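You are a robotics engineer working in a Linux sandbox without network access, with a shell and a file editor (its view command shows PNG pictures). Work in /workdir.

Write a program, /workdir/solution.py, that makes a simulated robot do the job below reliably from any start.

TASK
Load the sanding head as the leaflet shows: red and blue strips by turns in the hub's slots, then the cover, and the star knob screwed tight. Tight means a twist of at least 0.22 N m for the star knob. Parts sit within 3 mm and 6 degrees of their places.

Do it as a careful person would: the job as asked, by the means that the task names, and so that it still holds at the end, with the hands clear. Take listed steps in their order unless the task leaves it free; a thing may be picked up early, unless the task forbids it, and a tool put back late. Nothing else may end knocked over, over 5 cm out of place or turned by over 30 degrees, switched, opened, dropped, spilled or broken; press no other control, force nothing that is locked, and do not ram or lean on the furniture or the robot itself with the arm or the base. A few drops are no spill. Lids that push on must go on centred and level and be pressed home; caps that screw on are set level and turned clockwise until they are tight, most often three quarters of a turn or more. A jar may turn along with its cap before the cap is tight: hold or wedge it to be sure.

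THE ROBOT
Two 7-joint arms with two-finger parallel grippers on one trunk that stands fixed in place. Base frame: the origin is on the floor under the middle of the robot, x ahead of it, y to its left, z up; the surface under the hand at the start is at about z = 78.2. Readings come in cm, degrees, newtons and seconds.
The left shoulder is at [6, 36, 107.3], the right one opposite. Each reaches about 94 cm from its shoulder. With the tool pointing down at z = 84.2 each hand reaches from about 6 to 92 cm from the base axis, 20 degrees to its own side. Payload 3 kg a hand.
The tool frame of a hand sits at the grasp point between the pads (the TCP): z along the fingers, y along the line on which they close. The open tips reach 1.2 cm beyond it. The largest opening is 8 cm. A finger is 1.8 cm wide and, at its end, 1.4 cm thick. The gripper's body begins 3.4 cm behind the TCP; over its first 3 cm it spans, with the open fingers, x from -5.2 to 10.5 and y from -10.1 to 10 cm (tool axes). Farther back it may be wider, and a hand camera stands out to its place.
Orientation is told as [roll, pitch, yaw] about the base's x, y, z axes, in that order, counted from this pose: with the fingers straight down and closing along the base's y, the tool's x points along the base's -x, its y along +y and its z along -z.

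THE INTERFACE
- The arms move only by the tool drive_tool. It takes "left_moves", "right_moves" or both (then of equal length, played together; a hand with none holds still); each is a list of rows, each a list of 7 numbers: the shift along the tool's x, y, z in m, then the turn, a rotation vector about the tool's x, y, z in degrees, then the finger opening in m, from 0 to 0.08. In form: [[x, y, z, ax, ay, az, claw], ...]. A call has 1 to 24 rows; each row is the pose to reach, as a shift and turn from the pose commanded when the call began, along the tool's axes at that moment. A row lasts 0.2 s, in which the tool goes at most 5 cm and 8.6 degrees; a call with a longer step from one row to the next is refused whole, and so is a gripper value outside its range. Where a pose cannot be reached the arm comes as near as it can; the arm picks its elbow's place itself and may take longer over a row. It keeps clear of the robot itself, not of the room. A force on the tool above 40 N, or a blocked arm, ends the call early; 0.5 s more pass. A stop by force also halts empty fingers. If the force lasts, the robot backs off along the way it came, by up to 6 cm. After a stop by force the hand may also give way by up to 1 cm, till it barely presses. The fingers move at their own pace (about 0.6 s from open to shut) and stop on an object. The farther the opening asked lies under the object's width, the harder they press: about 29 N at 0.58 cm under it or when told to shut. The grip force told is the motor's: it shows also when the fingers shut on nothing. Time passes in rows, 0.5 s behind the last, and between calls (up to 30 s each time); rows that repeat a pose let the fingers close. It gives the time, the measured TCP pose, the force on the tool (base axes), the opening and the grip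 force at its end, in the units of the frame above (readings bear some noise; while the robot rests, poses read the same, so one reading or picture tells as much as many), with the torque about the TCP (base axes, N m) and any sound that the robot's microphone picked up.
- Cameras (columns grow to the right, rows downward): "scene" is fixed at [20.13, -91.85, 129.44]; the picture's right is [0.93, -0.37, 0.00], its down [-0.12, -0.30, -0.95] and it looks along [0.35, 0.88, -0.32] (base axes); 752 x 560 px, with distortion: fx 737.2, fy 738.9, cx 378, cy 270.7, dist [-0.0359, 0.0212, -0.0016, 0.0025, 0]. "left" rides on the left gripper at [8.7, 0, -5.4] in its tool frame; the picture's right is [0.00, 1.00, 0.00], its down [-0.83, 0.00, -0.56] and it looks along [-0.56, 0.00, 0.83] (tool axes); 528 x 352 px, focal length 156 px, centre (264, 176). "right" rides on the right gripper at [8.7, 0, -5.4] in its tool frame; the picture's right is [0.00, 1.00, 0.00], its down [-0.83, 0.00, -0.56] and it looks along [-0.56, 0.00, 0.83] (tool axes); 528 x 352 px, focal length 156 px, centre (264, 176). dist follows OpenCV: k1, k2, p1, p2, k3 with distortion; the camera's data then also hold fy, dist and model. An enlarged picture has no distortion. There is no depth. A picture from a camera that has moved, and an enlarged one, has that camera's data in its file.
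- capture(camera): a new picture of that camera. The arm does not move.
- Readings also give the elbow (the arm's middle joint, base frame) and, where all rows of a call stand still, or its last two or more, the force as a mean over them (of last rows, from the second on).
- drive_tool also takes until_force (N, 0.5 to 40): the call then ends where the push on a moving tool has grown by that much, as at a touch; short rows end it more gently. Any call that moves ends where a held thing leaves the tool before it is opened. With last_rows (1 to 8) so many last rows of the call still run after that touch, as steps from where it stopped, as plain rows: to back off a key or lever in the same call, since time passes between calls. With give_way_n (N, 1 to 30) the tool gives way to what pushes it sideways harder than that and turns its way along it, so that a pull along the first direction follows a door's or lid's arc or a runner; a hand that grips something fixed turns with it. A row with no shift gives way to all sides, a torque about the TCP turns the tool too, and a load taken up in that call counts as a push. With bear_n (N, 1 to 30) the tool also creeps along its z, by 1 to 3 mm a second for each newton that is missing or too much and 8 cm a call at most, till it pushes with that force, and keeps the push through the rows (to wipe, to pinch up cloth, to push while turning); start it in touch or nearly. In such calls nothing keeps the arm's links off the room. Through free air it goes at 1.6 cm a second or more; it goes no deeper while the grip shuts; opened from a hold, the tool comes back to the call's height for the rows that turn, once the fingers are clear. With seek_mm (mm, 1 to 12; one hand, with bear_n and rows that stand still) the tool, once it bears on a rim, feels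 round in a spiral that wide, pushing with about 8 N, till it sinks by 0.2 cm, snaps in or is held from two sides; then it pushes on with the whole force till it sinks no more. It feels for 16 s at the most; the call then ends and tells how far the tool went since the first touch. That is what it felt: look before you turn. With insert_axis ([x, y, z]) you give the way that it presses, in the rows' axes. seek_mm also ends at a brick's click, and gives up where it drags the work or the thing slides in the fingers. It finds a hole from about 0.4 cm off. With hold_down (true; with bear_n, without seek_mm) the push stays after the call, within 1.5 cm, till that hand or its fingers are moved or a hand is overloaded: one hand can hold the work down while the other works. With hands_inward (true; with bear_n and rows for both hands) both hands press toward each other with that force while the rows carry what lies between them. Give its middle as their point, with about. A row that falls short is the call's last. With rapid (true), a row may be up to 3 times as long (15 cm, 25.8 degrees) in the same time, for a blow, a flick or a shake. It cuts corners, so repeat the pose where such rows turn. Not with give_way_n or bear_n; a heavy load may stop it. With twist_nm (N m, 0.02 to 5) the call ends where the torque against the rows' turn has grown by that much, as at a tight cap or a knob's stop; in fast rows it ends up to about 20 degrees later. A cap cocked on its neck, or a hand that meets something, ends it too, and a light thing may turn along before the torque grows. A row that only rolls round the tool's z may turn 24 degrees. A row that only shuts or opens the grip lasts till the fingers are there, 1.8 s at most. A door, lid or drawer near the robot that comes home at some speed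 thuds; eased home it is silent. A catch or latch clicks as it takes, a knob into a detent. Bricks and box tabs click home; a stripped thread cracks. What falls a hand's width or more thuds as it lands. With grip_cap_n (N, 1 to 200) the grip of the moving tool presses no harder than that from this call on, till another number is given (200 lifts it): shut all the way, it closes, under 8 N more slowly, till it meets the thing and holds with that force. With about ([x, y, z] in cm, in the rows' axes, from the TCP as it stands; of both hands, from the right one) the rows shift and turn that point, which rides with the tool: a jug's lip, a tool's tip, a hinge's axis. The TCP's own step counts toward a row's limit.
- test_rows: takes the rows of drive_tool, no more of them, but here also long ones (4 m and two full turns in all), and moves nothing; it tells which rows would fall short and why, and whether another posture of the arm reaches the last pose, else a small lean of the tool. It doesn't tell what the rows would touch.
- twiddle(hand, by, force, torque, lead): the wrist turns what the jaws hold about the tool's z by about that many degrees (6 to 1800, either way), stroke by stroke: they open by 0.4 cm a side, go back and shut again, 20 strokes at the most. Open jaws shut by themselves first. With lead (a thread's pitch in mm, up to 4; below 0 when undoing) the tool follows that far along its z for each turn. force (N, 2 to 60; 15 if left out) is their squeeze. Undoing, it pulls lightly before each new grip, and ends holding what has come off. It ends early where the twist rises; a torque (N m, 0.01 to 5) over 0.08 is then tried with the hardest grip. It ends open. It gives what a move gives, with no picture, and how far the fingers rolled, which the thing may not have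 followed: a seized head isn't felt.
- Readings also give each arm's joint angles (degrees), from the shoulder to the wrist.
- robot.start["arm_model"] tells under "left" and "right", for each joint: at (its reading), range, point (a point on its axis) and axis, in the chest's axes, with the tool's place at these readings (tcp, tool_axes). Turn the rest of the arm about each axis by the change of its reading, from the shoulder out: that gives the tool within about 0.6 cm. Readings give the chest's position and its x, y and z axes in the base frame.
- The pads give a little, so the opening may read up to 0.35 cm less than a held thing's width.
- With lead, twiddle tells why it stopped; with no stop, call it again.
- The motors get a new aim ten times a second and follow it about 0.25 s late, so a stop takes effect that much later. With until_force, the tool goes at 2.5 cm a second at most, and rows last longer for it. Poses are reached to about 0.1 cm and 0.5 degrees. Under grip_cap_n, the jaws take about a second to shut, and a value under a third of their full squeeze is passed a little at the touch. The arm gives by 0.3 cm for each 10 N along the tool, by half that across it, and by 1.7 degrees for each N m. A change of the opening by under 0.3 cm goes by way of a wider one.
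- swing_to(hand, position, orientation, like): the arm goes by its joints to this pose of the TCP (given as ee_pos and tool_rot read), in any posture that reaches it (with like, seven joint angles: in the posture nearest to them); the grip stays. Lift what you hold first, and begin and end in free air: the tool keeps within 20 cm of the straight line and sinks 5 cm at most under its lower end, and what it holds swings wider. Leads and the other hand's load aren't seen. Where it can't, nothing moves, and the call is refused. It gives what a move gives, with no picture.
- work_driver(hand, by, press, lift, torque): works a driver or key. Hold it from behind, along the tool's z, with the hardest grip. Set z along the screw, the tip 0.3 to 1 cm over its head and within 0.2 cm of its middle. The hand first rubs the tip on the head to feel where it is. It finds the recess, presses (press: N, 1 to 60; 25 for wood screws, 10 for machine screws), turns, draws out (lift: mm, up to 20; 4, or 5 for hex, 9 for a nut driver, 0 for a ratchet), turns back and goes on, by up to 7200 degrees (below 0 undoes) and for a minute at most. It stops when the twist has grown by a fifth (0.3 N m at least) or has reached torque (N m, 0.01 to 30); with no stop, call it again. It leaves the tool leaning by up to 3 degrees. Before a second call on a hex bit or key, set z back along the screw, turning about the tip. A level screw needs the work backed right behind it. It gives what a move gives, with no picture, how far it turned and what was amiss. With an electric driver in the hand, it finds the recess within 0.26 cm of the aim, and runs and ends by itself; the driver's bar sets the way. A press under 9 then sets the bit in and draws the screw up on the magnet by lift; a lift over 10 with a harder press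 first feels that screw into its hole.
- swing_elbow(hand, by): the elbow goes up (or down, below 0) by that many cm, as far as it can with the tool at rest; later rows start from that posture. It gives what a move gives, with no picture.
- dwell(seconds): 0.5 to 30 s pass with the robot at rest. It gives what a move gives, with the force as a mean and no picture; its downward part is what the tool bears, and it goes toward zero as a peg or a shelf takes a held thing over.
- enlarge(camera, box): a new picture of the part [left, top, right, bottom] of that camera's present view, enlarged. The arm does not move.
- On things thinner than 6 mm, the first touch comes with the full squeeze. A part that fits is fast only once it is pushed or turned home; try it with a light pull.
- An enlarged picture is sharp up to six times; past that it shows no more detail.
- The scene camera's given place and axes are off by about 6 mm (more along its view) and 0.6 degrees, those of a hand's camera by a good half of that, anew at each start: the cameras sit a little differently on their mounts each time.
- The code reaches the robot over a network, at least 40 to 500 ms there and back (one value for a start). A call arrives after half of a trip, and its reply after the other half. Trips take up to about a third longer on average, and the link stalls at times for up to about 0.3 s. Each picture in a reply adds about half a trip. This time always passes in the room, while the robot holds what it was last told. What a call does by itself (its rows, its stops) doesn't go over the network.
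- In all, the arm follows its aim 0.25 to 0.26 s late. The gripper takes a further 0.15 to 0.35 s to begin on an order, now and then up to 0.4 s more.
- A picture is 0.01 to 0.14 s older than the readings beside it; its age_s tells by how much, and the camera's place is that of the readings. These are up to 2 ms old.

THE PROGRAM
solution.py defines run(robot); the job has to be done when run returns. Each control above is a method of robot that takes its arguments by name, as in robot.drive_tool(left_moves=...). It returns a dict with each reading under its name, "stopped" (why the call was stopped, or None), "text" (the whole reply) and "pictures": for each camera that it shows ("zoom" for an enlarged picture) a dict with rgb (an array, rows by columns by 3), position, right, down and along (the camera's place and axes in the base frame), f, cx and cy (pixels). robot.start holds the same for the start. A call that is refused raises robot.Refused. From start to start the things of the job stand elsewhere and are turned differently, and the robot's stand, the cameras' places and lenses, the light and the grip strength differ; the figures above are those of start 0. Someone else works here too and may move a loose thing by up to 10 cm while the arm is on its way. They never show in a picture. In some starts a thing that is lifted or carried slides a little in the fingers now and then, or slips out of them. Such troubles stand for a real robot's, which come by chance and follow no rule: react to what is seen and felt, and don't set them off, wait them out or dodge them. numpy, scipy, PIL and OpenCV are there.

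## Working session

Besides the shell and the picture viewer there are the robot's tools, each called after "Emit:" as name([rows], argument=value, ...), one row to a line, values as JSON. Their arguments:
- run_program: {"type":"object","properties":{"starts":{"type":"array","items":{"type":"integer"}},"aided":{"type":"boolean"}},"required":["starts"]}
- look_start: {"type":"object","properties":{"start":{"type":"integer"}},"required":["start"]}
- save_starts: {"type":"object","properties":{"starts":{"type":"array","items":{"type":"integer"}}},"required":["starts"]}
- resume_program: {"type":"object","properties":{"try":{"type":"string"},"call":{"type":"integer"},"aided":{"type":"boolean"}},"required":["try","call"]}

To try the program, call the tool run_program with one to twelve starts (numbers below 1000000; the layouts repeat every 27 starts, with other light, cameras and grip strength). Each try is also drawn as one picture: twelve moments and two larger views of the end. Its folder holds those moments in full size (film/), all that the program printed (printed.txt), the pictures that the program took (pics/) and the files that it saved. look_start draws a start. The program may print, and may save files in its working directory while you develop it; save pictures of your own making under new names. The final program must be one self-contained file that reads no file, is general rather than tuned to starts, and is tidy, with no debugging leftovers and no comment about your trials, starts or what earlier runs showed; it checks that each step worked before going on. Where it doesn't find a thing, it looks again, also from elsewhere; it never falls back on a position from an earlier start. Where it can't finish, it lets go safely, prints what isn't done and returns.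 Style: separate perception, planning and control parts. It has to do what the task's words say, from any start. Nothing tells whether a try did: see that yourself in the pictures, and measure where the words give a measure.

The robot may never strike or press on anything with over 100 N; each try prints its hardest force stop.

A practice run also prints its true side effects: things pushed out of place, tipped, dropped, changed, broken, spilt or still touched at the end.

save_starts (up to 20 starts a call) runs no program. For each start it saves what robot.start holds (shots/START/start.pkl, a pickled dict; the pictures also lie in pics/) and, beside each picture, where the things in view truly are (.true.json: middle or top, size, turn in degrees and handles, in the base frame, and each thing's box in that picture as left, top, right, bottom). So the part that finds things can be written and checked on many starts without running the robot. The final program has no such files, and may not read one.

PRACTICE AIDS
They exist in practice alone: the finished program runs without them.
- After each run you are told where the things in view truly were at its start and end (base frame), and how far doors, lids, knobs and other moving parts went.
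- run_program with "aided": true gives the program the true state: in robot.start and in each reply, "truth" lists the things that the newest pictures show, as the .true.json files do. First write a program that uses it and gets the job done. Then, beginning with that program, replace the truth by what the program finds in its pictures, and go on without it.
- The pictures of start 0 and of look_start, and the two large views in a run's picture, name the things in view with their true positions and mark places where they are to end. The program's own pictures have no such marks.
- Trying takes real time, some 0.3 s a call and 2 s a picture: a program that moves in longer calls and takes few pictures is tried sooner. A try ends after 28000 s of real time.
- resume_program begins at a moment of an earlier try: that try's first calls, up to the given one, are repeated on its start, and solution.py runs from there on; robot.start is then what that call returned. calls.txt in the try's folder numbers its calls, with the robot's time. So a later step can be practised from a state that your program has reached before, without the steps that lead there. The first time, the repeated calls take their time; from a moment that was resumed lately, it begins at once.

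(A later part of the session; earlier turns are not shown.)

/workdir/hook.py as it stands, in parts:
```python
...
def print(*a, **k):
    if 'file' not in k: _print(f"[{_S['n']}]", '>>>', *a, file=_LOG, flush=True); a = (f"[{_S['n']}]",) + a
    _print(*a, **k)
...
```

```bash
cd /workdir && cat src/c_planning.py
```

```text
# =============================================================================
# Planning: what is known of the bench, and which hand moves which part how
# =============================================================================

# ---- What the arms reach -----------------------------------------------------

SIDES = ("left", "right")
SIGN = {"left": 1, "right": -1}
SHOULDERS = {side: np.array([6.0, 36.0 * SIGN[side], 107.3]) for side in SIDES}
UPPER_ARM, FOREARM, WRIST_OFFSET, HAND_LENGTH = 32.66, 39.28, 8.8, 20.7
FOREARM_CRANK = math.radians(12.1)
ROLL_MIDDLE, ROLL_LIMIT = 45.0, 150.0
DOWN = turn(Y, 180)          # the tool with its fingers down and its camera toward the robot

Posture = namedtuple("Posture", "wrist outward spare bend")


def posture(side, positions, axes):
    """How the arm stands, elbow up, with the TCP at these positions and the fingers along these axes."""
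    forearm = flange = positions - HAND_LENGTH * axes - SHOULDERS[side]
    for _ in range(3):
        outward = unit(forearm - dot(forearm, axes)[..., None] * axes)
        outward *= np.sign(dot(outward, flange))[..., None]
        wrist = flange - WRIST_OFFSET * outward
        span = norm(wrist, axis=-1)
        cosine = np.clip((FOREARM ** 2 + span ** 2 - UPPER_ARM ** 2) / (2 * FOREARM * span), -1, 1)
        dip = (np.arccos(cosine) - np.arcsin(wrist[..., 2] / span) + FOREARM_CRANK)[..., None]
        forearm = unit(wrist * (1, 1, 0)) * np.cos(dip) - Z * np.sin(dip)
    bend = np.degrees(np.arctan2(dot(forearm, outward), dot(forearm, axes)))
    return Posture(wrist + SHOULDERS[side], outward, UPPER_ARM + FOREARM - span, bend)


def posture_at(side, tools):
    return posture(side, tools[..., :3, 3], tools[..., :3, 2])


def roll_of(side, tools):
    """How far the last joint is turned from the middle of its range; clockwise from above is positive."""
    outward = posture_at(side, tools).outward
    angle = np.degrees(np.arctan2(dot(outward, tools[..., :3, 1]), -dot(outward, tools[..., :3, 0])))
    return wrapped(angle - ROLL_MIDDLE * SIGN[side])


def within_reach(side, position, axis, roll):
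    """The tool at a position with this roll, its fingers leaning outward from `axis` if the reach needs that."""
    outward = unit((position - SHOULDERS[side]) * (1, 1, 0))
    axes = unit(axis + np.linspace(0, 0.9, 91)[:, None] * outward)
    postures = posture(side, position, axes)
    least = np.argmax(postures.spare >= min(1.0, postures.spare.max()))
    x, z = -postures.outward[least], axes[least]
    return frame(position, np.column_stack([x, np.cross(z, x), z])) @ turn(Z, roll + ROLL_MIDDLE * SIGN[side])


def nearer_side(position):
    return min(SIDES, key=lambda side: norm(position - SHOULDERS[side]))


def reachable(position):
    return norm(position - SHOULDERS[nearer_side(position)]) < UPPER_ARM + FOREARM + HAND_LENGTH + 1


# ---- What is in the way ------------------------------------------------------

FINGER_SKIN, HAND_SKIN = FINGER.skin(0.3), HAND.skin(1.0)
WRIST_SKIN = np.array([-6.5 * tip[:3, 2] for tip in directions(12, 90)])
PART_SKINS = {look: shape.skin(1.0) for look, shape in SHAPES.items()}


def finger_points(tool, opening):
    return np.concatenate([apply(tool @ pose, FINGER_SKIN) for pose in finger_poses(opening)])


def body_points(tool, wrist):
    return np.concatenate([apply(tool, HAND_SKIN), wrist + WRIST_SKIN])


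class Obstacles:
    """A relief with three margins: for fingers at work, for the hand at work, and for travel."""

    def __init__(self, relief):
        self.tight, self.near, self.wide = (relief.widened(margin) for margin in (0.2, 0.6, 1.6))

    def lift_to_travel(self, side, tool, opening, load=None):
        """How far the hand and its load have to rise to be well clear."""
        points = [finger_points(tool, opening), body_points(tool, posture_at(side, tool).wrist)]
        if load:
            points.append(apply(tool @ load.pose, PART_SKINS[load.look]))
        return max(0.0, self.wide.overlap(np.concatenate(points)) + 1.0)


def route(side, start, goal, opening, load, obstacles):
    """Tool poses that lead up, across and down to the goal, with the last joint within its range."""
    ends = np.array([np.r_[pose[:2, 3], pose[:3, 2], roll_of(side, pose)] for pose in (start, goal)])
    count = 2 + int(max(norm(ends[1, :2] - ends[0, :2]) / 3, abs(ends[1, 5] - ends[0, 5]) / 6))
    level = max(start[2, 3], goal[2, 3])
    for _ in range(4):
        across = [within_reach(side, np.r_[step[:2], level], unit(step[2:5]), step[5])
                  for step in np.linspace(*ends, count)]
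        lift = max(obstacles.lift_to_travel(side, pose, opening, load) for pose in across)
        if lift < 0.1:
            break
        level += lift
    climbs, sinks = (int(level > pose[2, 3] + 1.5) for pose in (start, goal))      # a repeated pose keeps a corner sharp
    return across[:1] * climbs + across + across[-1:] * sinks + [goal]


def parking_pose(side, tool=DOWN):
    """Out of the other arm's way, with a roll not far from that of this tool pose."""
    return within_reach(side, np.array([40, 44 * SIGN[side], BENCH_Z + 26]), -Z, np.clip(roll_of(side, tool), -60, 60))


def viewpoints(side, target, obstacles):
    """Three tool poses from which the hand's camera sees a point closely, from different sides."""
    poses = []
    for roll in (-110, 0, 110):
        position = target + 7 * Z
        for _ in range(3):
            pose = within_reach(side, position, -Z, roll)
            position = position + obstacles.lift_to_travel(side, pose, 8.0) * Z
        poses.append(pose)
    return poses


def survey_poses(side, middle):
    """Six tool poses from which the hand's camera sees its half of the bench round a point."""
    near = [(-10, y, 21, 0) for y in (32, 20, 8)]
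    far = [(3, y, 23, -15) for y in (8, 20, 32)]
    poses = [frame((middle[0] + x, middle[1] + y * SIGN[side], BENCH_Z + z)) @ turn(Y, pitch) @ DOWN
             for x, y, z, pitch in far + near]
    return [within_reach(side, pose[:3, 3], pose[:3, 2], roll_of(side, pose)) for pose in poses]


# ---- What is known of the bench ----------------------------------------------

# A seat or place: `depth` is how far the part sinks into it, `leeway` how far short it may be let go.
Seat = namedtuple("Seat", "look pose depth leeway")
Place = namedtuple("Place", "poses depth leeway seat", defaults=(0.0, 0.0, None))

SEATS = [Seat(BLUE if slot % 2 else RED, slot_seat(slot), SLOT_DEPTH, 3.0) for slot in range(SLOTS)]
SEATS += [Seat(METAL, COVER_SEAT, STUD_HEIGHT, 0.0), Seat(BLACK, KNOB_ON_STUD, 0.2, 0.0)]
COVER, KNOB = SLOTS, SLOTS + 1


def spins(step):
    return np.array([turn(Z, angle) for angle in range(0, 360, step)])


STRIP_FLIPS = np.array([np.eye(4), turn(X, 180)])
SYMMETRIES = {RED: STRIP_FLIPS, BLUE: STRIP_FLIPS, METAL: spins(15), BLACK: spins(60)}
RESTING_TILTS = {RED: (90,), BLUE: (90,), METAL: (0,), BLACK: (0, 59)}


def in_pocket(thing):
    return thing.look in (RED, BLUE) and abs(thing.pose[2, 2]) > 0.97 and abs(thing.position[2] - POCKET_Z) < 0.4


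class Bench:
    """The hub, the boards, the loose and the fitted parts, and the heights of all else."""

    def __init__(self):
        self.hub = None
        self.boards, self.loose, self.pockets = [], [], []
        self.fitted = {}             # seat number: how far above home its part stands
        self.clutter = Relief()

    def fitted_part(self, seat):
        return part(SEATS[seat].look, raised(self.hub.pose @ SEATS[seat].pose, self.fitted[seat]))

    def things(self, but=None):
        """All known things, save the one that stands where `but` does."""
        things = [self.hub] + self.boards + self.loose + [self.fitted_part(seat) for seat in self.fitted]
        return [thing for thing in things
                if thing and not (but and thing.shape is but.shape and norm(thing.position - but.position) < 0.1)]

    def obstacles(self, but=None):
        return Obstacles(self.clutter.widened(0.6).including(self.things(but)))

    def open_seats(self, look):
        return [number for number, seat in enumerate(SEATS) if seat.look == look and number not in self.fitted]

    def loose_parts(self, look):
        return [thing for thing in self.loose if thing.look == look]

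    def missing(self, look):
        return len(self.open_seats(look)) > len(self.loose_parts(look))

    def note_pocket(self, thing):
        if in_pocket(thing) and all(norm(pose[:3, 3] - thing.position) > 2 for pose in self.pockets):
            self.pockets.append(frame((*thing.position[:2], POCKET_Z)) @ turn(Z, heading(thing.pose[:3, 0])))

    def seat_place(self, number):
        seat = SEATS[number]
        poses = self.hub.pose @ seat.pose @ spins(360 if number < SLOTS else 15)
        return Place(poses, seat.depth, seat.leeway, number)

    def stopovers(self, look, obstacles):
        """Free places where a part can be set down, to be taken up by another grasp or the other hand."""
        places = []
        if look in (RED, BLUE):
            places += [Place(pose[None], POCKET_DEPTH) for pose in self.pockets
                       if all(norm(thing.position - pose[:3, 3]) > 4.2 for thing in self.loose)]
        for spot in lattice([self.hub.position[0] - 20], [-8, 0, 8], [BENCH_Z]):
            if obstacles.wide.overlap(spot + lattice(range(-3, 4), range(-3, 4), [0.1])) < 0:
                for tilt in RESTING_TILTS[look]:
                    height = -part(look, turn(X, tilt)).corners[:, 2].min()
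                    places.append(Place(frame(spot + height * Z) @ spins(30) @ turn(X, tilt)))
        return places


# ---- Which hand takes which part, how, and where to --------------------------

# The tool's pose is in the part's frame; `grazing` fingers go down until they touch what the part lies on.
Grasp = namedtuple("Grasp", "tool width opening cost grazing", defaults=(False,))
Move = namedtuple("Move", "side thing start grasp place goal lift")

HANDLING_COST = 6.0


def tip_depth(lean):
    """How far the lowest corner of a leaning finger lies under the TCP."""
    return 1.17 * math.cos(math.radians(lean)) + 0.88 * abs(math.sin(math.radians(lean)))


def strip_grasps():
    for flip in (0, 180):
        for lean, (x, z, cost) in itertools.product(range(-40, 41, 5), ((0.4, 1.6, 0.0), (1.3, 1.9, 0.7))):
            yield Grasp(frame((x, 0, z)) @ turn(Y, lean) @ turn(Z, flip) @ DOWN, 0.65, 1.7, cost)
        by_ends = turn(Z, flip + 90) @ DOWN
        for lean in range(-60, 61, 5):
            yield Grasp(frame(2.05 * Z) @ turn(X, lean) @ by_ends, 5.15, 6.1, 3.0)
        for face, lean in itertools.product((-90, 90), range(0, 56, 5)):     # for a strip that lies flat
            tool = turn(X, -lean * np.sign(face)) @ by_ends
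            corner = apply(tool, lattice(both(0.88), [0], [1.17]))
            lowest = corner[corner[:, 2] < corner[:, 2].min() + 0.01].mean(0)
            yield Grasp(frame(1.7 * Z) @ turn(X, face) @ frame(-0.2 * Z - lowest) @ tool, 5.15, 6.1, 5.0, True)


def cover_grasps():
    for lean in range(-35, 36, 5):
        yield Grasp(frame((tip_depth(lean) - 0.18) * Z) @ turn(Y, lean) @ DOWN, 2.75, 4.2, 0.0)


def knob_grasps():
    for lean, (spin, width, cost) in itertools.product(range(-90, 91, 5), ((0, 3.5, 0.0), (30, 4.0, 1.0))):
        yield Grasp(frame(0.7 * Z) @ turn(Z, spin) @ turn(Y, lean) @ frame(0.2 * Z) @ DOWN, width, 5.4, cost)


GRASPS = {RED: list(strip_grasps()), BLUE: list(strip_grasps()), METAL: list(cover_grasps()), BLACK: list(knob_grasps())}


def screws(grasp):
    """Whether a grasp of the knob lies along its axis and on its flats."""
    return grasp.tool[2, 2] < -0.999 and grasp.cost == 0


def pose_costs(side, tools, openings, rise, leeway, obstacles):
    """How awkward each tool pose is, and by how much the hand has to stay above it."""
    low, high = posture_at(side, tools), posture_at(side, raised(tools, rise))
    spare, roll = np.minimum(low.spare, high.spare), np.abs(roll_of(side, tools))
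    lean = np.degrees(np.arccos(np.clip(-tools[..., 2, 2], -1, 1)))
    costs = np.minimum(lean ** 2 / 400, lean / 15) + 3 * np.exp(-spare) + np.exp(-spare / 10) + (roll / 140) ** 8
    costs[(lean > 70) | (spare < 0.1) | (roll > ROLL_LIMIT) | (low.bend < 20)] = np.inf
    lifts = np.zeros(costs.shape)
    for index in map(tuple, np.argwhere(np.isfinite(costs))):
        body = body_points(tools[index], low.wrist[index])
        lift = max(0.0, obstacles.tight.overlap(finger_points(tools[index], openings[index[-1]])))
        clear = lift <= leeway and obstacles.near.overlap(body) + 0.4 < lift
        costs[index] += np.clip(obstacles.wide.overlap(body) + 1.0 - lift, 0, 2) if clear else np.inf
        lifts[index] = lift
    return costs, lifts


class Access:
    """For each hand and grasp: the cheapest of a place's poses, its cost and the lift that it needs."""

    def __init__(self, look, place, obstacles):
        grasps = GRASPS[look]
        tools = place.poses[:, None] @ np.array([grasp.tool for grasp in grasps])
        openings = [grasp.opening for grasp in grasps]
        rise = place.depth + (1.0 if place.seat == KNOB else 3.5)
        costs, lifts = np.stack([pose_costs(side, tools, openings, rise, place.leeway, obstacles) for side in SIDES], 1)
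        if place.seat == KNOB:
            costs[..., [not screws(grasp) for grasp in grasps]] = np.inf
        self.place, self.costs, self.choice = place, costs.min(1), costs.argmin(1)
        self.lifts = np.take_along_axis(lifts, self.choice[:, None], 1)[:, 0]

    def pose(self, way):
        return self.place.poses[self.choice[way]]


def next_move(bench, look, surcharge):
    """The first move of the cheapest way to bring the loose parts of one look to their seats, or None.

    `surcharge` holds, for each hand and grasp, a cost for having failed before.
    """
    grasps, things, obstacles = GRASPS[look], bench.loose_parts(look), bench.obstacles()
    fixed = HANDLING_COST + surcharge + [grasp.cost for grasp in grasps]
    starts = [Access(look, Place(thing.pose @ SYMMETRIES[look], POCKET_DEPTH), bench.obstacles(but=thing))
              for thing in things]
    seats = [Access(look, bench.seat_place(number), obstacles) for number in bench.open_seats(look)]
    if not starts:
        return None

    def hops(sources, targets):
        return np.array([[(a.costs + b.costs + fixed).min() + gap(a.place.poses[0], b.place.poses[0])[0] / 30
                          for b in targets] for a in sources])

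    targets, onward = seats, np.where(np.eye(len(seats)), 0, np.inf)
    if hops(starts, seats).max() > 2 * HANDLING_COST:
        stopovers = [Access(look, place, obstacles) for place in bench.stopovers(look, obstacles)]
        targets, onward = seats + stopovers, np.where(np.eye(len(seats) + len(stopovers), len(seats)), 0, np.inf)
        for _ in range(3 if stopovers else 0):
            onward[len(seats):] = (hops(stopovers, targets)[:, :, None] + onward).min(1)
    totals = hops(starts, targets)[:, :, None] + onward          # by part, first target and seat
    pairs = zip(*linear_sum_assignment(np.minimum(totals.min(1), 1e6)))
    first, seat = min(pairs, key=lambda pair: totals[pair[0], :, pair[1]].min())
    if not np.isfinite(totals[first, :, seat].min()):
        return None
    start, target = starts[first], targets[totals[first, :, seat].argmin()]
    way = np.unravel_index((start.costs + target.costs + fixed).argmin(), fixed.shape)
    return Move(SIDES[way[0]], things[first], start.pose(way), grasps[way[1]],
                target.place, target.pose(way), target.lifts[way])


def pressing_pose(bench, seat, favoured):
    """The hand and the tool pose with which a shut finger rests on a seated strip, close to its foot."""
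    home, obstacles = bench.hub.pose @ SEATS[seat].pose, bench.obstacles(but=bench.fitted_part(seat))
    attitudes = np.array([turn(Z, yaw) @ turn(Y, lean) @ DOWN for yaw in range(0, 360, 15) for lean in range(-30, 31, 10)])
    tips = np.array([[-0.88 * np.sign(attitude[2, 0].round(3)), 0.7, 1.17] for attitude in attitudes])
    tools = home @ frame((0.3, 0, STRIP_HEIGHT / 2)) @ attitudes @ np.array([frame(-tip) for tip in tips])
    askew = 3 * np.abs(attitudes[:, 0, 1])
    costs = np.array([pose_costs(side, tools, np.zeros(len(tools)), 4.0, 0.45, obstacles)[0] + askew + (side != favoured)
                      for side in SIDES])
    side, index = np.unravel_index(costs.argmin(), costs.shape)
    return SIDES[side], tools[index]
```

```bash
cd /workdir && cat src/d_control.py
```

```text
# =============================================================================
# Control: moving, gripping and taking pictures with one arm
# =============================================================================

ROWS_PER_CALL = 24
FULL_OPENING = 8.0


class Setback(Exception):
    """A step did not work out; the job looks again and plans anew."""


def between(start, goal, pace, turn_pace=7.0):
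    """Poses along the straight way to the goal, one for each row."""
    step = inv(start) @ goal
    change = np.r_[step[:3, 3], rotation_vector(step)]
    count = max(1, math.ceil(max(norm(change[:3]) / pace, norm(change[3:]) / turn_pace)))
    return [start @ nudge(change * (k + 1) / count) for k in range(count)]


class Arm:
    """One arm with its gripper and camera. Moves count from the measured pose, so errors do not add up."""

    def __init__(self, robot, side):
        self.robot, self.side = robot, side
        self._read(robot.start)
        self.lens = View(robot.start["pictures"][side])
        self.mount = inv(self.pose) @ self.lens.pose
        self.mount_error = np.eye(4)
        self.opening = min(self.width, FULL_OPENING)
        self.load = None             # the held part, with its pose in the tool's frame

    def _read(self, reply):
        position, angles, self.width, self.force, self.moment = (
            reply[f"{self.side}_{name}"] for name in ("ee_pos", "tool_rot", "width", "force", "moment"))
        self.pose = frame(position, Rotation.from_euler("xyz", angles, degrees=True).as_matrix()) @ DOWN

    @property
    def held(self):
        return self.load.at(self.pose @ self.load.pose)

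    def play(self, poses, **options):
        """Run through the poses, a row each. Gives the robot's reason if it stopped early."""
        for first in range(0, len(poses), ROWS_PER_CALL):
            steps = inv(self.pose) @ np.array(poses[first:first + ROWS_PER_CALL])
            rows = [np.r_[step[:3, 3] / 100, rotation_vector(step), self.opening / 100].tolist() for step in steps]
            reply = self.robot.drive_tool(**{f"{self.side}_moves": rows}, **options)
            self._read(reply)
            if self.load and (self.width < 0.3 or "left the tool" in (reply["stopped"] or "")):
                lost, self.load = self.load, None
                raise Setback(f"the {NAMES[lost.look]} slipped out of the fingers")
            if reply["stopped"]:
                return reply["stopped"]
            distance, angle = gap(self.pose, poses[first + len(rows) - 1])
            if not options and (distance > 0.8 or angle > 1.5):
                raise Setback(f"the {self.side} arm fell short by {distance:.1f} cm and {angle:.0f} degrees")
        return None

    def glide(self, *goals, pace=3.5):
        """Move through free air along straight lines."""
        poses = self._through((goal, pace) for goal in goals)
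        stopped = self.play(poses)
        if stopped:
            raise Setback(f"the {self.side} arm was stopped: {stopped}")

    def _through(self, legs):
        poses = [self.pose]
        for goal, pace in legs:
            poses += between(poses[-1], goal, pace)
        return poses[1:] + poses[-1:]

    def travel(self, goal, obstacles, opening=None):
        """Go up, across and down to a pose; empty fingers take the new opening once they are clear."""
        if opening is not None:
            lift = obstacles.lift_to_travel(self.side, self.pose, max(opening, self.width))
            if lift > 0.8:
                self.rise(lift)
            self.opening = opening
        self.glide(*route(self.side, self.pose, goal, max(self.opening, self.width), self.load, obstacles))

    def rise(self, height):
        self.glide(raised(self.pose, height), pace=1.2)

    def feel(self, legs, force):
        """Move along (pose, pace) legs until the tool meets something; tells whether it did."""
        return self.play(self._through(legs), until_force=force) is not None

    def seek_hole(self):
        """Feel round for the hole on whose rim the held part stands."""
        self.play([self.pose] * 2, bear_n=8, seek_mm=4, insert_axis=(-self.pose[2, :3]).tolist())

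    def twist(self, degrees, pace, **options):
        """Roll about the tool's axis, clockwise seen from behind; gives the robot's reason if it stopped early."""
        count = math.ceil(abs(degrees) / pace)
        return self.play([self.pose @ turn(Z, degrees * (k + 1) / count) for k in range(count)], **options)

    def open_to(self, opening):
        self.load, self.opening = None, opening
        self.play([self.pose])

    def look(self, points=None):
        """A view by the hand's camera: the whole picture, or enlarged so that it just takes in these points."""
        if points is None:
            picture = self.robot.capture(camera=self.side)["pictures"][self.side]
        else:
            self.lens.pose = self.pose @ self.mount @ self.mount_error
            pixels = np.clip(self.lens.project(points), 8, self.lens.size - 8)
            box = np.r_[pixels.min(0) - 8, pixels.max(0) + 8].astype(int).tolist()
            picture = self.robot.enlarge(camera=self.side, box=box)["pictures"]["zoom"]
        self.pose = camera_pose(picture) @ inv(self.mount)
        return View(picture, self.mount_error, gripper_things(self.pose, self.width))
```

```bash
cd /workdir && cat src/e_job.py
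```

```text
# =============================================================================
# The job
# =============================================================================

ORDER = (RED, BLUE, METAL, BLACK)
HOVER = 4.5                  # the hand looks at a part from this far above its grasp
SEATED = 0.18                # a part this close above its seat counts as home
TIGHT_NM = 0.36              # well over the 0.22 N m that count as tight
STROKE = 240                 # a whole number of the knob's lobes


def round_about(point, radius):
    return point + np.column_stack([polar(radius, np.arange(0, 360, 30)), np.zeros(12)])


class Job:
    def __init__(self, robot):
        self.robot = robot
        self.arms = {side: Arm(robot, side) for side in SIDES}
        self.bench = Bench()
        self.busy_side = SIDES[0]
        self.overview, self.sought = [], set()
        self.tight = False

    # ---- Arms ----------------------------------------------------------------

    def park(self, arm):
        if gap(arm.pose, parking_pose(arm.side))[0] > 2:
            arm.travel(parking_pose(arm.side, arm.pose), self.bench.obstacles())

    def engage(self, side):
        """The arm on this side, with the other one out of its way."""
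        self.busy_side = side
        for arm in self.arms.values():
            if arm.side != side:
                self.park(arm)
        return self.arms[side]

    def sides(self):
        return sorted(SIDES, key=lambda side: side != self.busy_side)

    # ---- Looking -------------------------------------------------------------

    def views_round(self, side, point, radius):
        arm, obstacles = self.engage(side), self.bench.obstacles()
        poses = viewpoints(side, point, obstacles)
        for pose in poses[::-1] if roll_of(side, arm.pose) > 0 else poses:
            arm.travel(pose, obstacles, FULL_OPENING)
            yield arm.look(round_about(point, radius))

    def wide_views(self, middle, sides):
        views, obstacles = [], self.bench.obstacles()
        for side in sides:
            arm = self.engage(side)
            for pose in survey_poses(side, middle):
                arm.travel(pose, obstacles, FULL_OPENING)
                views.append(arm.look())
        return views

    def calibrate_on_hub(self, side):
        """Measure the hub and the error of this hand's camera together; tells whether the hub is there."""
        middle, sightings = self.bench.hub.position, []
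        for view in self.views_round(side, middle, 5.5):
            hub, fit = best_fit(hub_guesses([view], middle[:2] - 3, middle[:2] + 3, 10, 1), [view], [], LEVEL)
            if fit.outline < 0.6:
                return False
            sightings.append((view, hub))
        self.arms[side].mount_error, self.bench.hub, _ = calibrate(sightings)
        return True

    def find_hub(self):
        views = [View(self.robot.start["pictures"][side]) for side in SIDES]
        for ahead in (60, 72, 50):
            for guess in hub_guesses(views, (40, -40), (90, 40), 5, 2):
                self.bench.hub = guess
                if all(self.calibrate_on_hub(side) for side in self.sides()):
                    return
            views = self.wide_views((ahead, 0), self.sides())
        raise Setback("the hub was not found")

    def survey(self):
        """Find the strips, the boards, the cover and the knob, and the heights of all else."""
        bench = self.bench
        views = self.wide_views(bench.hub.position, self.sides())
        bench.loose = standing_strips(views, bench.hub)
        bench.boards = boards_under(bench.loose, bench.hub)
        bench.clutter = relief_from(views).without(bench.things())
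        self.overview = views

    def seek(self, look, views):
        """Look closely wherever the wide views hint at a missing part."""
        bench = self.bench
        middle = bench.hub.position[:2]
        heights = BENCH_Z + np.array([0.6, 1.4, 2.4, 3.5, 5.0, 7.0, 9.3])
        places = likely_places(look, views, bench.things(), bench.clutter, middle - (36, 50), middle + (22, 50), heights)
        for place in [place for place in places if reachable(place)][:3]:
            if bench.missing(look):
                close = list(self.views_round(nearer_side(place), place, 6.0))
                thing, fit = recognise(look, close, bench.things(), place)
                if convincing(fit):
                    bench.loose.append(thing)
                    bench.clutter = bench.clutter.without([thing])

    def search(self, look):
        """Find a missing part: by the first overview, then by new ones from other places."""
        if self.bench.missing(look) and look not in self.sought and self.overview:
            self.seek(look, self.overview)
        self.sought.add(look)
        for shift, side in itertools.product((0, -14, 5), self.sides()):
            if self.bench.missing(look):
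                self.seek(look, self.wide_views(self.bench.hub.position + shift * X, [side]))

    def track_hub(self, views, extra=()):
        """Bring the hub's pose up to date from views of its face, or of the cover on it."""
        bench = self.bench
        mark = bench.fitted_part(COVER) if COVER in bench.fitted else bench.hub
        seen, fit = best_fit([mark], views, bench.things(but=mark) + list(extra), (1, 1, 0.03, 0.1, 0.1, 5))
        if fit.outline < 0.6:
            raise Setback("the hub is not where it was")
        yaw = heading((seen if mark is bench.hub else bench.hub).pose[:3, 0])
        bench.hub = bench.hub.at(frame((*seen.position[:2], HUB_TOP_Z)) @ turn(Z, yaw))

    def track_load(self, arm, view):
        """Bring the held part's pose in the fingers up to date."""
        seen, fit = best_fit([arm.held], [view], self.bench.things(), (0.3, 0.05, 0.3, 0.3, 1.0, 0.3), arm.pose)
        if convincing(fit):
            arm.load = seen.at(inv(arm.pose) @ seen.pose)

    def check_seat(self, number, views):
        """Note whether a seat holds its part, and how far above home it stands."""
        bench, seat = self.bench, SEATS[number]
        bench.fitted.pop(number, None)
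        home = bench.hub.pose @ seat.pose
        guesses = [part(seat.look, raised(home, height)) for height in np.arange(0, seat.depth, 0.6)]
        seen, fit = best_fit(guesses, views, bench.things(), (0.03, 0.03, 0.5, 0.3, 0.3, 2))
        if convincing(fit):
            height = seen.position[2] - home[2, 3]
            bench.fitted[number] = height if height > SEATED else 0.0

    def inspect_head(self, seats):
        views = list(self.views_round(self.busy_side, self.bench.hub.position, 8.5))
        self.track_hub(views)
        for number in seats:
            self.check_seat(number, views)

    # ---- Taking a part up and putting it down ----------------------------------

    def pick(self, arm, move):
        bench, grasp, name = self.bench, move.grasp, NAMES[move.thing.look]
        expected = move.thing.at(move.start)
        arm.travel(raised(move.start @ grasp.tool, HOVER), bench.obstacles(), grasp.opening)
        bench.loose.remove(move.thing)
        axes = frame(expected.position) @ turn(Z, heading(arm.pose[:3, 1]))
        thing, fit = best_fit([expected], [arm.look(expected.corners)], bench.things(), (1, 1, 0.03, 0.3, 2, 15), axes)
        if not convincing(fit):
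            raise Setback(f"the {name} is not where it was")
        if thing.look == METAL:
            thing = thing.at(frame(thing.position, move.start[:3, :3]))
        bench.note_pocket(thing)
        tool = thing.pose @ grasp.tool
        arm.feel([(raised(tool, 2.8), 0.5), (raised(tool, 0.3), 0.45), (raised(tool, -0.4 * grasp.grazing), 0.15)], 4.0)
        if arm.pose[2, 3] > tool[2, 3] + 0.3:
            raise Setback(f"the fingers met something above the {name}")
        in_hand = inv(grasp.tool)
        in_hand[[0, 2], 3] = (inv(arm.pose) @ thing.pose)[[0, 2], 3]
        arm.open_to(0.0)
        if abs(arm.width - grasp.width) > 0.35:
            arm.open_to(grasp.opening)
            raise Setback(f"the fingers did not close on the {name}")
        arm.load = thing.at(in_hand)
        arm.rise(2.4)

    def aim(self, arm, place, goal):
        """Look at the held part and at its seat; gives the tool pose at which the part would be home."""
        if place.seat is None:
            self.track_load(arm, arm.look(arm.held.corners))
        else:
            view = arm.look(np.concatenate([arm.held.corners, round_about(self.bench.hub.position, 3.7)]))
            self.track_load(arm, view)
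            self.track_hub([view], [arm.held])
            home = self.bench.hub.pose @ SEATS[place.seat].pose
            goal = home if place.seat < SLOTS else frame(home[:3, 3], goal[:3, :3])
        return goal @ inv(arm.load.pose)

    def put(self, arm, place, goal, lift=0.0):
        """Lower the held part into a place, until it is home or the fingers are `lift` short of that."""
        name = NAMES[arm.load.look]
        above = place.depth + (1.0 if place.seat in (COVER, KNOB) else STUD_HEIGHT + 0.6)
        arm.travel(raised(goal @ inv(arm.load.pose), above), self.bench.obstacles())
        tool = self.aim(arm, place, goal)
        arm.glide(raised(tool, place.depth + 0.35), pace=1.0)
        stages = [(place.depth - 0.6, 0.15), (lift + 0.35, 0.4)] * (place.depth > 1) + [(-0.35, 0.15)] * (lift == 0)

        def height():
            return arm.pose[2, 3] - tool[2, 3]

        def lower():
            arm.feel([(raised(tool, level), pace) for level, pace in stages if level < height()], 7.0)

        lower()
        if place.depth > 1 and height() > place.depth - 0.6:
            arm.seek_hole()
            lower()
        if height() > max(0.4, place.depth - 1.5):
            raise Setback(f"the {name} did not go into its place")

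    def let_go(self, arm, grasp):
        arm.open_to(grasp.opening)
        arm.rise(HOVER)

    def look_at_seat(self, arm, number):
        home = part(SEATS[number].look, self.bench.hub.pose @ SEATS[number].pose)
        self.check_seat(number, [arm.look(np.concatenate([home.corners, home.corners + 2.5 * Z]))])

    def press_home(self, number):
        """Push down a strip that sticks in its slot."""
        bench = self.bench
        side, tool = pressing_pose(bench, number, self.busy_side)
        arm = self.engage(side)
        arm.travel(raised(tool, bench.fitted[number] + 1.0), bench.obstacles(), 0.0)
        arm.feel([(raised(tool, -0.3), 0.25)], 12.0)
        arm.rise(HOVER)
        self.inspect_head([number])

    def transfer(self, move):
        arm, seat = self.engage(move.side), move.place.seat
        try:
            self.pick(arm, move)
            self.put(arm, move.place, move.goal, move.lift)
            if seat == KNOB:
                self.screw_tight(arm, move.grasp)
        except Setback:
            self.recover(arm, move)
            raise
        self.let_go(arm, move.grasp)
        if seat is None:
            self.bench.loose.append(move.thing.at(move.goal))
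        elif seat == KNOB:
            self.bench.fitted[KNOB] = 0.0
        else:
            self.look_at_seat(arm, seat)
            if seat not in self.bench.fitted:
                self.inspect_head([seat])

    def recover(self, arm, move):
        """After a setback: put a part that is still held back, and note where one that is not may be."""
        bench = self.bench
        if arm.load:
            self.put(arm, Place(move.start[None], POCKET_DEPTH * in_pocket(move.thing)), move.start)
            self.let_go(arm, move.grasp)
            bench.loose.append(move.thing)
        elif arm.opening == 0:
            over_start, over_goal = (norm((pose @ move.grasp.tool - arm.pose)[:2, 3]) < 3 for pose in (move.start, move.goal))
            if over_start:
                bench.loose.append(move.thing)
            elif over_goal and move.place.seat not in (None, KNOB):
                self.inspect_head([move.place.seat])

    # ---- The knob --------------------------------------------------------------

    def screw_tight(self, arm, grasp):
        for _ in range(20):
            if arm.twist(max(10, 125 - roll_of(arm.side, arm.pose)), 11, bear_n=5, twist_nm=0.15):
                break
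            knob = arm.load
            arm.open_to(grasp.opening)
            arm.twist(-STROKE, 22)
            arm.open_to(0.0)
            arm.load = knob
        arm.twist(24, 2, bear_n=20, twist_nm=TIGHT_NM)

    # ---- All in order ------------------------------------------------------------

    def fit_all(self, look):
        """Bring all parts of one look to their seats."""
        bench = self.bench
        surcharge = np.zeros((len(SIDES), len(GRASPS[look])))
        for _ in range(3 * len(bench.open_seats(look)) + 10):
            sticking = [number for number, height in bench.fitted.items() if number < SLOTS and height > 0]
            if not sticking and not bench.open_seats(look):
                return
            move = None
            try:
                if sticking:
                    self.press_home(sticking[0])
                    continue
                self.search(look)
                move = next_move(bench, look, surcharge)
                if move is None:
                    break
                self.transfer(move)
            except Setback as setback:
                print(f"Setback: {setback}.")
        raise Setback(f"no way was found to fit the {NAMES[look]}")

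    def work(self):
        self.find_hub()
        self.survey()
        for look in ORDER:
            self.fit_all(look)

    def finish(self):
        for side in self.sides():
            self.park(self.arms[side])


def run(robot):
    job = Job(robot)
    try:
        job.work()
    except (Setback, robot.Refused) as reason:
        print(f"Giving up: {reason}.")
    job.finish()
```

```bash
cd /workdir && cat hook.py && cat lg.sh && cat dev.py && cat resume.py && cat t5.py && cat t6.py && cat build.sh
```

```text
# ---- development hook (not part of the final program) ----
import pickle as _pk, time as _tm, sys as _sy, traceback as _tb, io as _io
np.set_printoptions(precision=2, suppress=True, linewidth=170)
_LOG = open('log.txt', 'w'); _T0 = _tm.time(); _S = dict(n=0, t=0, truth=None); _REC = []
_SH = {'hub': HUB, 'finger': FINGER, 'palm': PALM, **{f's{k}': v for k, v in SHAPES.items()}, **{f'b{k}': v for k, v in BOARDS.items()}}
class _P(_pk.Pickler):
    def persistent_id(self, o):
        if isinstance(o, Shape): return [k for k, v in _SH.items() if v is o][0]
    def reducer_override(self, o):
        if isinstance(o, View): return dict, ([('_', 'View')] + [(k, v) for k, v in o.__dict__.items() if k not in ('lab', 'tones')],)
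        if isinstance(o, Thing): return dict, ([('_', 'Thing')] + list(o.__dict__.items()),)
        if isinstance(o, Relief): return dict, ([('_', 'Relief'), ('heights', o.heights.astype(np.float16))],)
        if isinstance(o, tuple) and hasattr(o, '_fields'): return dict, ([('_', type(o).__name__)] + list(o._asdict().items()),)
        return NotImplemented
def _L(*a): print(f"[{_S['n']} t{_S['t']:.0f} r{_tm.time()-_T0:.0f}]", *a, file=_LOG, flush=True)
def _D(t): return f"{'hub' if t.shape is HUB else NAMES[t.look][:4]} {t.position} yaw {heading(t.pose[:3,0]):.1f} tilt {np.degrees(np.arccos(np.clip(t.pose[2,2],-1,1))):.1f}"
_print = print
def print(*a, **k):
    if 'file' not in k: _print(f"[{_S['n']}]", '>>>', *a, file=_LOG, flush=True); a = (f"[{_S['n']}]",) + a
    _print(*a, **k)
def _true(t):
    name = 'slotted hub' if t.shape is HUB else {RED: 'red', BLUE: 'blue', METAL: 'cover', BLACK: 'knob'}[t.look]
    T = _S['truth']; T = T.get('things') if isinstance(T, dict) else T
    c = [x for x in T or [] if name in x['name']]
    if not c: return ''
    x = min(c, key=lambda x: norm(x['centre'] - t.position)); return f" | err {t.position - x['centre']} true yaw {x['yaw']} tilt {x['tilt']}"
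_bf = best_fit
def best_fit(guesses, views, others, slack=FREE, about=None):
    t, f = _bf(guesses, views, others, slack, about); who = _sy._getframe(1).f_code.co_name
    if who not in ('standing_strips',):
        _REC.append(('fit', who, _S['n'], guesses, views, list(others), slack, about, t, _S['truth']))
        d = min((gap(g.pose, t.pose) for g in guesses))
        _L(f'  #{len(_REC)-1} {who}', _D(t), '(%.2f %.2f %.2f)' % tuple(f), 'moved %.2f %.1f' % d + _true(t))
    return t, f
_lp = likely_places
def likely_places(*a):
    r = _lp(*a); _REC.append(('places', '', _S['n'], a, _S['truth'])); _L(f'  #{len(_REC)-1} places', a[0], np.round(r[:8], 1).tolist()); return r
_rc = recognise
def recognise(*a):
    _REC.append(('recognise', '', _S['n'], a, _S['truth'])); _L(f'  #{len(_REC)-1} recognise'); return _rc(*a)
_nm = next_move
def next_move(bench, look, sur):
    _REC.append(('plan', '', _S['n'], {k: (v.copy() if isinstance(v, (list, dict)) else v) for k, v in bench.__dict__.items()}, look, {s: a.mount_error for s, a in _S['job'].arms.items()}))
    m = _nm(bench, look, sur)
    if m:
        g = m.grasp; t0 = m.start @ g.tool; t1 = m.goal @ g.tool; ln = lambda t: np.degrees(np.arccos(-t[2, 2].clip(-1, 1)))
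        _L(f"PLAN #{len(_REC)-1} {m.side} w{g.width:.1f} c{g.cost} {_D(m.thing)} -> {m.place.seat if m.place.seat is not None else m.goal[:3,3].round(1)} lean {ln(t0):.0f}/{ln(t1):.0f} lift {m.lift:.1f} spare {posture_at(m.side,t0).spare:.1f}/{posture_at(m.side,t1).spare:.1f} roll {roll_of(m.side,t0):.0f}/{roll_of(m.side,t1):.0f}")
    else: _L(f'PLAN #{len(_REC)-1} none')
    return m
class _Robot:
    def __init__(s, r): s._r = r; s.start = r.start; s.Refused = r.Refused
    def __getattr__(s, name):
        def call(**k):
            try: o = getattr(s._r, name)(**k)
            except s.Refused as e: _L('REFUSED', name, e); raise
            _S['n'] += 1; _S['t'] = o.get('time_s', _S['t'])
            if o.get('truth'): _S['truth'] = o['truth']
            if name not in ('enlarge', 'capture'):
                side = k.get('hand') or ('left' if 'left_moves' in k else 'right'); f = _sy._getframe(1); who = []
                L = f.f_locals; err = ''
                if 'poses' in L and 'rows' in L:
                    goal = L['poses'][L['first'] + len(L['rows']) - 1]; err = np.array(o[side + '_ee_pos']) - goal[:3, 3]
                while f and f.f_code.co_name not in ('work', 'fit_all', 'run'): who.append(f.f_code.co_name); f = f.f_back
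                _L('   ', '<'.join(who[1:4]), side[0], len(k.get(side + '_moves', [])), o[side + '_ee_pos'], 'e', err, 'w', o[side + '_width'], 'F', o[side + '_force'], 'M', o[side + '_moment'], 'q7 %.0f elb %.0f' % (o[side + '_joint angles'][6], o[side + '_elbow'][2]), (o['stopped'] or '')[:50], 'SHORT' if 'out of reach' in o['text'] else '', ' '.join(l for l in o['text'].splitlines() if 'sound' in l.lower() or 'thud' in l or 'click' in l or 'crack' in l or 'felt' in l))
            return o
        return call
_ji = Job.__init__
def _init(self, robot): _ji(self, robot); _S['job'] = self
Job.__init__ = _init
_run = run
def run(robot):
    try: _run(_Robot(robot))
    except Exception: print(_tb.format_exc()[-1200:])
    _L('mounts', [(s, a.mount_error[:3, 3], rotation_vector(a.mount_error)) for s, a in _S['job'].arms.items()])
    print('calls', _S['n'], 'robot s', _S['t'], 'real s', round(_tm.time() - _T0))
    with open('rec.pkl', 'wb') as f: _P(f).dump(_REC)
#!/bin/bash
# lg.sh run from to [pattern]
awk -F'[][ ]' -v a=$2 -v b=$3 '$2>=a && $2<=b' runs/$1/log.txt | grep -E "${4:-.}" | sed -E 's/ t[0-9]+ r[0-9]+\]/]/; s/ +/ /g; s/glide<//; s/stopped in row/STOP/; s/\((right|left) hand\): //; s/true yaw/T/' | cut -c1-${W:-170}
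from sol import *
import pickle,time
from mont import mont
from lib0 import rot_of
from truth import truth,start
np.set_printoptions(precision=2,suppress=True,linewidth=170)
def oldview(x,fix=np.zeros(6)):
    side=x[1]; r=x[2]; pics=x[3]['pictures']; tool=frame(r[side+'_ee_pos'],rot_of(r[side+'_tool_rot']))
    v=View(pics.get('zoom') or pics[side],nudge(fix),gripper_things(tool,r[side+'_width'])); v.tool=tool; return v
def overlay(v,things,others=(),k=2):
    im=cv2.resize(v.rgb,None,fx=k,fy=k,interpolation=cv2.INTER_CUBIC)
    for t in things:
        _,px,_,side=visible_edges(t,v,[o for o in list(others)+list(things) if o is not t])
        for p,s in zip(px,side): cv2.circle(im,tuple(np.round((p+.5)*k-.5).astype(int).tolist()),1 if k>1 else 0,(0,255,0) if s else (255,255,0),-1)
    return im
def F(f): return '(%.2f %.2f %.2f)'%tuple(f)
def D(t): return f'{t.position} yaw {heading(t.pose[:3,0]):.1f} tilt {np.degrees(np.arccos(np.clip(t.pose[2,2],-1,1))):.1f}'
def reliefim(r): return cv2.applyColorMap(np.clip((r.heights-77)*14,0,255).astype(np.uint8),cv2.COLORMAP_TURBO)[...,::-1].copy()
_SH = {'hub': HUB, 'finger': FINGER, 'palm': PALM, **{f's{k}': v for k, v in SHAPES.items()}, **{f'b{k}': v for k, v in BOARDS.items()}}
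class _U(pickle.Unpickler):
    def persistent_load(self,k): return _SH[k]
def _conv(o,memo):
    if id(o) in memo: return memo[id(o)]
    r=o
    if isinstance(o,dict):
        d={k:_conv(v,memo) for k,v in o.items()}; k=d.pop('_',None); r=d
        if k in('View','Thing'): r=object.__new__(globals()[k]); r.__dict__.update(d)
        elif k=='Relief': r=Relief(np.where(d['heights']<78.3,np.float32(BENCH_Z),d['heights'].astype(np.float32)))
    elif isinstance(o,(list,tuple)): r=type(o)(_conv(v,memo) for v in o)
    memo[id(o)]=r; return r
def rec(run): o=_U(open(f'/workdir/runs/{run}/rec.pkl','rb')).load(); return _conv(o,{})
def evim(v,look): return np.repeat(((v.evidence(look)+1)*127).astype(np.uint8)[...,None],3,2)
# resume.py run planrecord -> res.py (append after hook.py)
from dev import *
import sys,zlib,base64
R=rec(sys.argv[1]); r=R[int(sys.argv[2])]; assert r[0]=='plan'; b=r[3]
st=dict(hub=b['hub'].pose.tolist(),boards=[([k for k,v in BOARDS.items() if v is t.shape][0],t.pose.tolist()) for t in b['boards']],loose=[(int(t.look),t.pose.tolist()) for t in b['loose']],pockets=[p.tolist() for p in b['pockets']],fitted={int(k):float(v) for k,v in b['fitted'].items()},clutter=base64.b64encode(zlib.compress(b['clutter'].heights.tobytes())).decode(),mount={k:v.tolist() for k,v in r[5].items()})
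open('res.py','w').write(f'''
_ST={st!r}
def _restore(self):
    b=self.bench; A=np.array; import zlib,base64
    b.hub=Thing(HUB,A(_ST['hub']),METAL); b.boards=[Thing(BOARDS[k],A(p)) for k,p in _ST['boards']]; b.loose=[part(k,A(p)) for k,p in _ST['loose']]
    b.pockets=[A(p) for p in _ST['pockets']]; b.fitted=dict(_ST['fitted'])
    b.clutter=Relief(np.frombuffer(zlib.decompress(base64.b64decode(_ST['clutter'])),np.float32).reshape(Relief().heights.shape).copy())
    for s,m in _ST['mount'].items(): self.arms[s].mount_error=A(m)
Job.find_hub=_restore; Job.survey=lambda self:None
_ri=_Robot.__init__
def _rinit(s,r):
    _ri(s,r); s.start=dict(r.dwell(seconds=0.5)); s.start['pictures']={{c:r.capture(camera=c)['pictures'][c] for c in SIDES}}; _S['n']={r[2]}+3
_Robot.__init__=_rinit
''')
print('call',r[2])
from dev import *
import sys
def bench_of(s):
    T=truth(s); b=Bench()
    st=[part(RED if 'red' in t['name'] else BLUE,frame(t['centre'][:2]+[POCKET_Z])@turn(Z,t['yaw'])) for t in T if 'strip' in t['name']]
    h=[t['centre'] for t in T if t['name']=='slotted hub']
    m=np.mean([a.position for a in st],0); c=h[0][:2] if h else (round((m[0]-2.5)/5)*5+2.5,round(m[1]/5)*5)
    b.hub=Thing(HUB,frame((*c,86.8))@turn(Z,-90),METAL); b.boards=boards_under(st,b.hub); b.loose=st
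    for t in T:
        if 'cover' in t['name']: b.loose.append(part(METAL,frame(t['centre'])))
        if 'knob' in t['name']: b.loose.append(part(BLACK,frame(t['centre'])@turn(Z,t['yaw'])@turn(X,t['tilt'])))
    return b
def M(m):
    g=m.grasp; t0=m.start@g.tool; t1=m.goal@inv(inv(g.tool))
    ln=lambda t:np.degrees(np.arccos(-t[2,2].clip(-1,1)))
    return f"{m.side[0]} w{g.width:.1f} c{g.cost} ({m.thing.position[0]:.0f},{m.thing.position[1]:.0f})->{m.place.seat if m.place.seat is not None else m.goal[:3,3].round(1)} lean {ln(t0):.0f}/{ln(t1):.0f} lift {m.lift:.1f} sp {posture_at(m.side,t0).spare:.1f}/{posture_at(m.side,t1).spare:.1f}"
if __name__=='__main__':
  for s in map(int,sys.argv[1:]):
    b=bench_of(s); t=time.time(); print('start',s,b.hub.position)
    for look in (RED,BLUE,METAL,BLACK):
        for _ in range(12):
            if not b.open_seats(look): break
            m=next_move(b,look,np.zeros((2,len(GRASPS[look]))))
            if m is None: print('   NONE',look); break
            print('  ',NAMES[look][:4],M(m)); b.loose.remove(m.thing)
            if in_pocket(m.thing): b.pockets.append(m.thing.pose)
            if m.place.seat is None: b.loose.append(m.thing.at(m.goal))
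            else: b.fitted[m.place.seat]=0.0
    print('  time',time.time()-t)
from t5 import *
for s in (17,7):
  b=bench_of(s); k=b.loose_parts(BLACK)[0]; print([t for t in truth(s) if 'knob' in t['name']])
  for yaw in range(0,360,60):
    b=bench_of(s); b.fitted={i:0. for i in range(11)}; tilt=90 if s==17 else 59
    k2=part(BLACK,frame(k.position)@turn(Z,yaw)@turn(X,tilt)); k2=k2.at(raised(k2.pose,78.2-k2.corners[:,2].min())); b.loose=[k2]; t=time.time(); print(yaw,k2.position)
    for _ in range(5):
        m=next_move(b,BLACK,np.zeros((2,len(GRASPS[BLACK]))))
        if m is None: print('   NONE'); break
        print('  ',M(m),D(m.thing.at(m.goal))); b.loose=[m.thing.at(m.goal)]
        if m.place.seat: break
    print('   ',time.time()-t)
#!/bin/bash
cd /workdir; cat src/[a-e]_*.py > sol.py; cp sol.py solution.py; for f in "$@"; do cat $f >> solution.py; done
```

```bash
cd /workdir && nproc && free -g && df -h . && ls runs && cat shots/7/pics/*scene*.true.json | head -c 3000
```

```text
2
               total        used        free      shared  buff/cache   available
Mem:               3           0           3           0           0           3
Swap:              0           0           0
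Filesystem      Size  Used Avail Use% Mounted on
/dev/vda        252G  1.9G   80G   3% /
003_start2
004_start2
005_start2
006_start14
006_start17
006_start3
007_start2
008_start2
008_start3
009_start2
{"time_s": 0.0, "things": [{"name": "red sanding strip", "centre": [60.4, 11.6, 81.6], "size": [5.2, 0.9, 4.9], "yaw": -92.0, "tilt": 0, "foot_top_z": [79.1, 84.0], "box": [313, 297, 336, 331]}, {"name": "blue sanding strip", "centre": [65.0, 11.4, 81.6], "size": [5.2, 0.9, 4.9], "yaw": -92.0, "tilt": 0, "foot_top_z": [79.1, 84.0], "box": [339, 291, 364, 324]}, {"name": "red sanding strip", "centre": [74.2, 11.0, 81.6], "size": [5.2, 0.9, 4.9], "yaw": -92.0, "tilt": 0, "foot_top_z": [79.1, 84.0], "box": [390, 280, 414, 312]}, {"name": "blue sanding strip", "centre": [69.6, 11.2, 81.6], "size": [5.2, 0.9, 4.9], "yaw": -92.0, "tilt": 0, "foot_top_z": [79.1, 84.0], "box": [365, 285, 389, 318]}, {"name": "red sanding strip", "centre": [61.8, -19.1, 81.6], "size": [5.2, 0.9, 4.9], "yaw": -92.0, "tilt": 0, "foot_top_z": [79.1, 84.0], "box": [470, 359, 509, 407]}, {"name": "blue sanding strip", "centre": [78.8, 10.8, 81.6], "size": [5.2, 0.9, 4.9], "yaw": -92.0, "tilt": 0, "foot_top_z": [79.1, 84.0], "box": [413, 275, 438, 298]}, {"name": "red sanding strip", "centre": [66.4, -19.3, 81.6], "size": [5.2, 0.9, 4.9], "yaw": -92.0, "tilt": 0, "foot_top_z": [79.1, 84.0], "box": [499, 350, 538, 396]}, {"name": "blue sanding strip", "centre": [57.2, -19.0, 81.6], "size": [5.2, 0.9, 4.9], "yaw": -92.0, "tilt": 0, "foot_top_z": [79.1, 84.0], "box": [438, 369, 477, 418]}, {"name": "red sanding strip", "centre": [71.0, -19.5, 81.6], "size": [5.2, 0.9, 4.9], "yaw": -92.0, "tilt": 0, "foot_top_z": [79.1, 84.0], "box": [526, 341, 566, 385]}, {"name": "blue sanding strip", "centre": [75.6, -19.6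, 81.6], "size": [5.2, 0.9, 4.9], "yaw": -92.0, "tilt": 0, "foot_top_z": [79.1, 84.0], "box": [552, 333, 592, 375]}, {"name": "hub cover", "centre": [63.1, 20.7, 79.9], "size": [7.4, 7.0, 1.6], "yaw": 90.0, "tilt": 0, "foot_top_z": [79.1, 80.7], "box": [283, 301, 313, 322]}, {"name": "star knob", "centre": [58.6, -35.6, 79.7], "size": [4.1, 3.6, 2.6], "yaw": 137.0, "tilt": 59, "foot_top_z": [76.8, 82.7], "box": [576, 450, 619, 499]}, {"name": "rough wooden holder", "centre": [63.5, 37.0, 81.4], "size": [7.0, 7.0, 11.8], "yaw": -160.0, "tilt": 87, "foot_top_z": [77.6, 85.2], "box": [218, 247, 295, 303]}, {"name": "parts board", "centre": [69.8, 15.7, 79.3], "size": [21.0, 24.0, 2.3], "yaw": -92.0, "tilt": 0, "foot_top_z": [78.2, 80.5], "box": [262, 284, 415, 357]}, {"name": "rough wooden holder", "centre": [72.0, 39.0, 81.4], "size": [7.0, 7.0, 11.8], "yaw": -162.0, "tilt": 87, "foot_top_z": [77.6, 85.2], "box": [258, 238, 330, 291]}, {"name": "parts board", "centre": [66.3, -23.8, 79.3], "size": [21.0, 24.0, 2.3], "yaw": -92.0, "tilt": 0, "foot_top_z": [78.2, 80.5], "box": [403, 366, 695, 499]}]}
```

```bash
cd /workdir && ./build.sh hook.py && python3 -c "import sol; print('ok')"
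```

```text
ok
```

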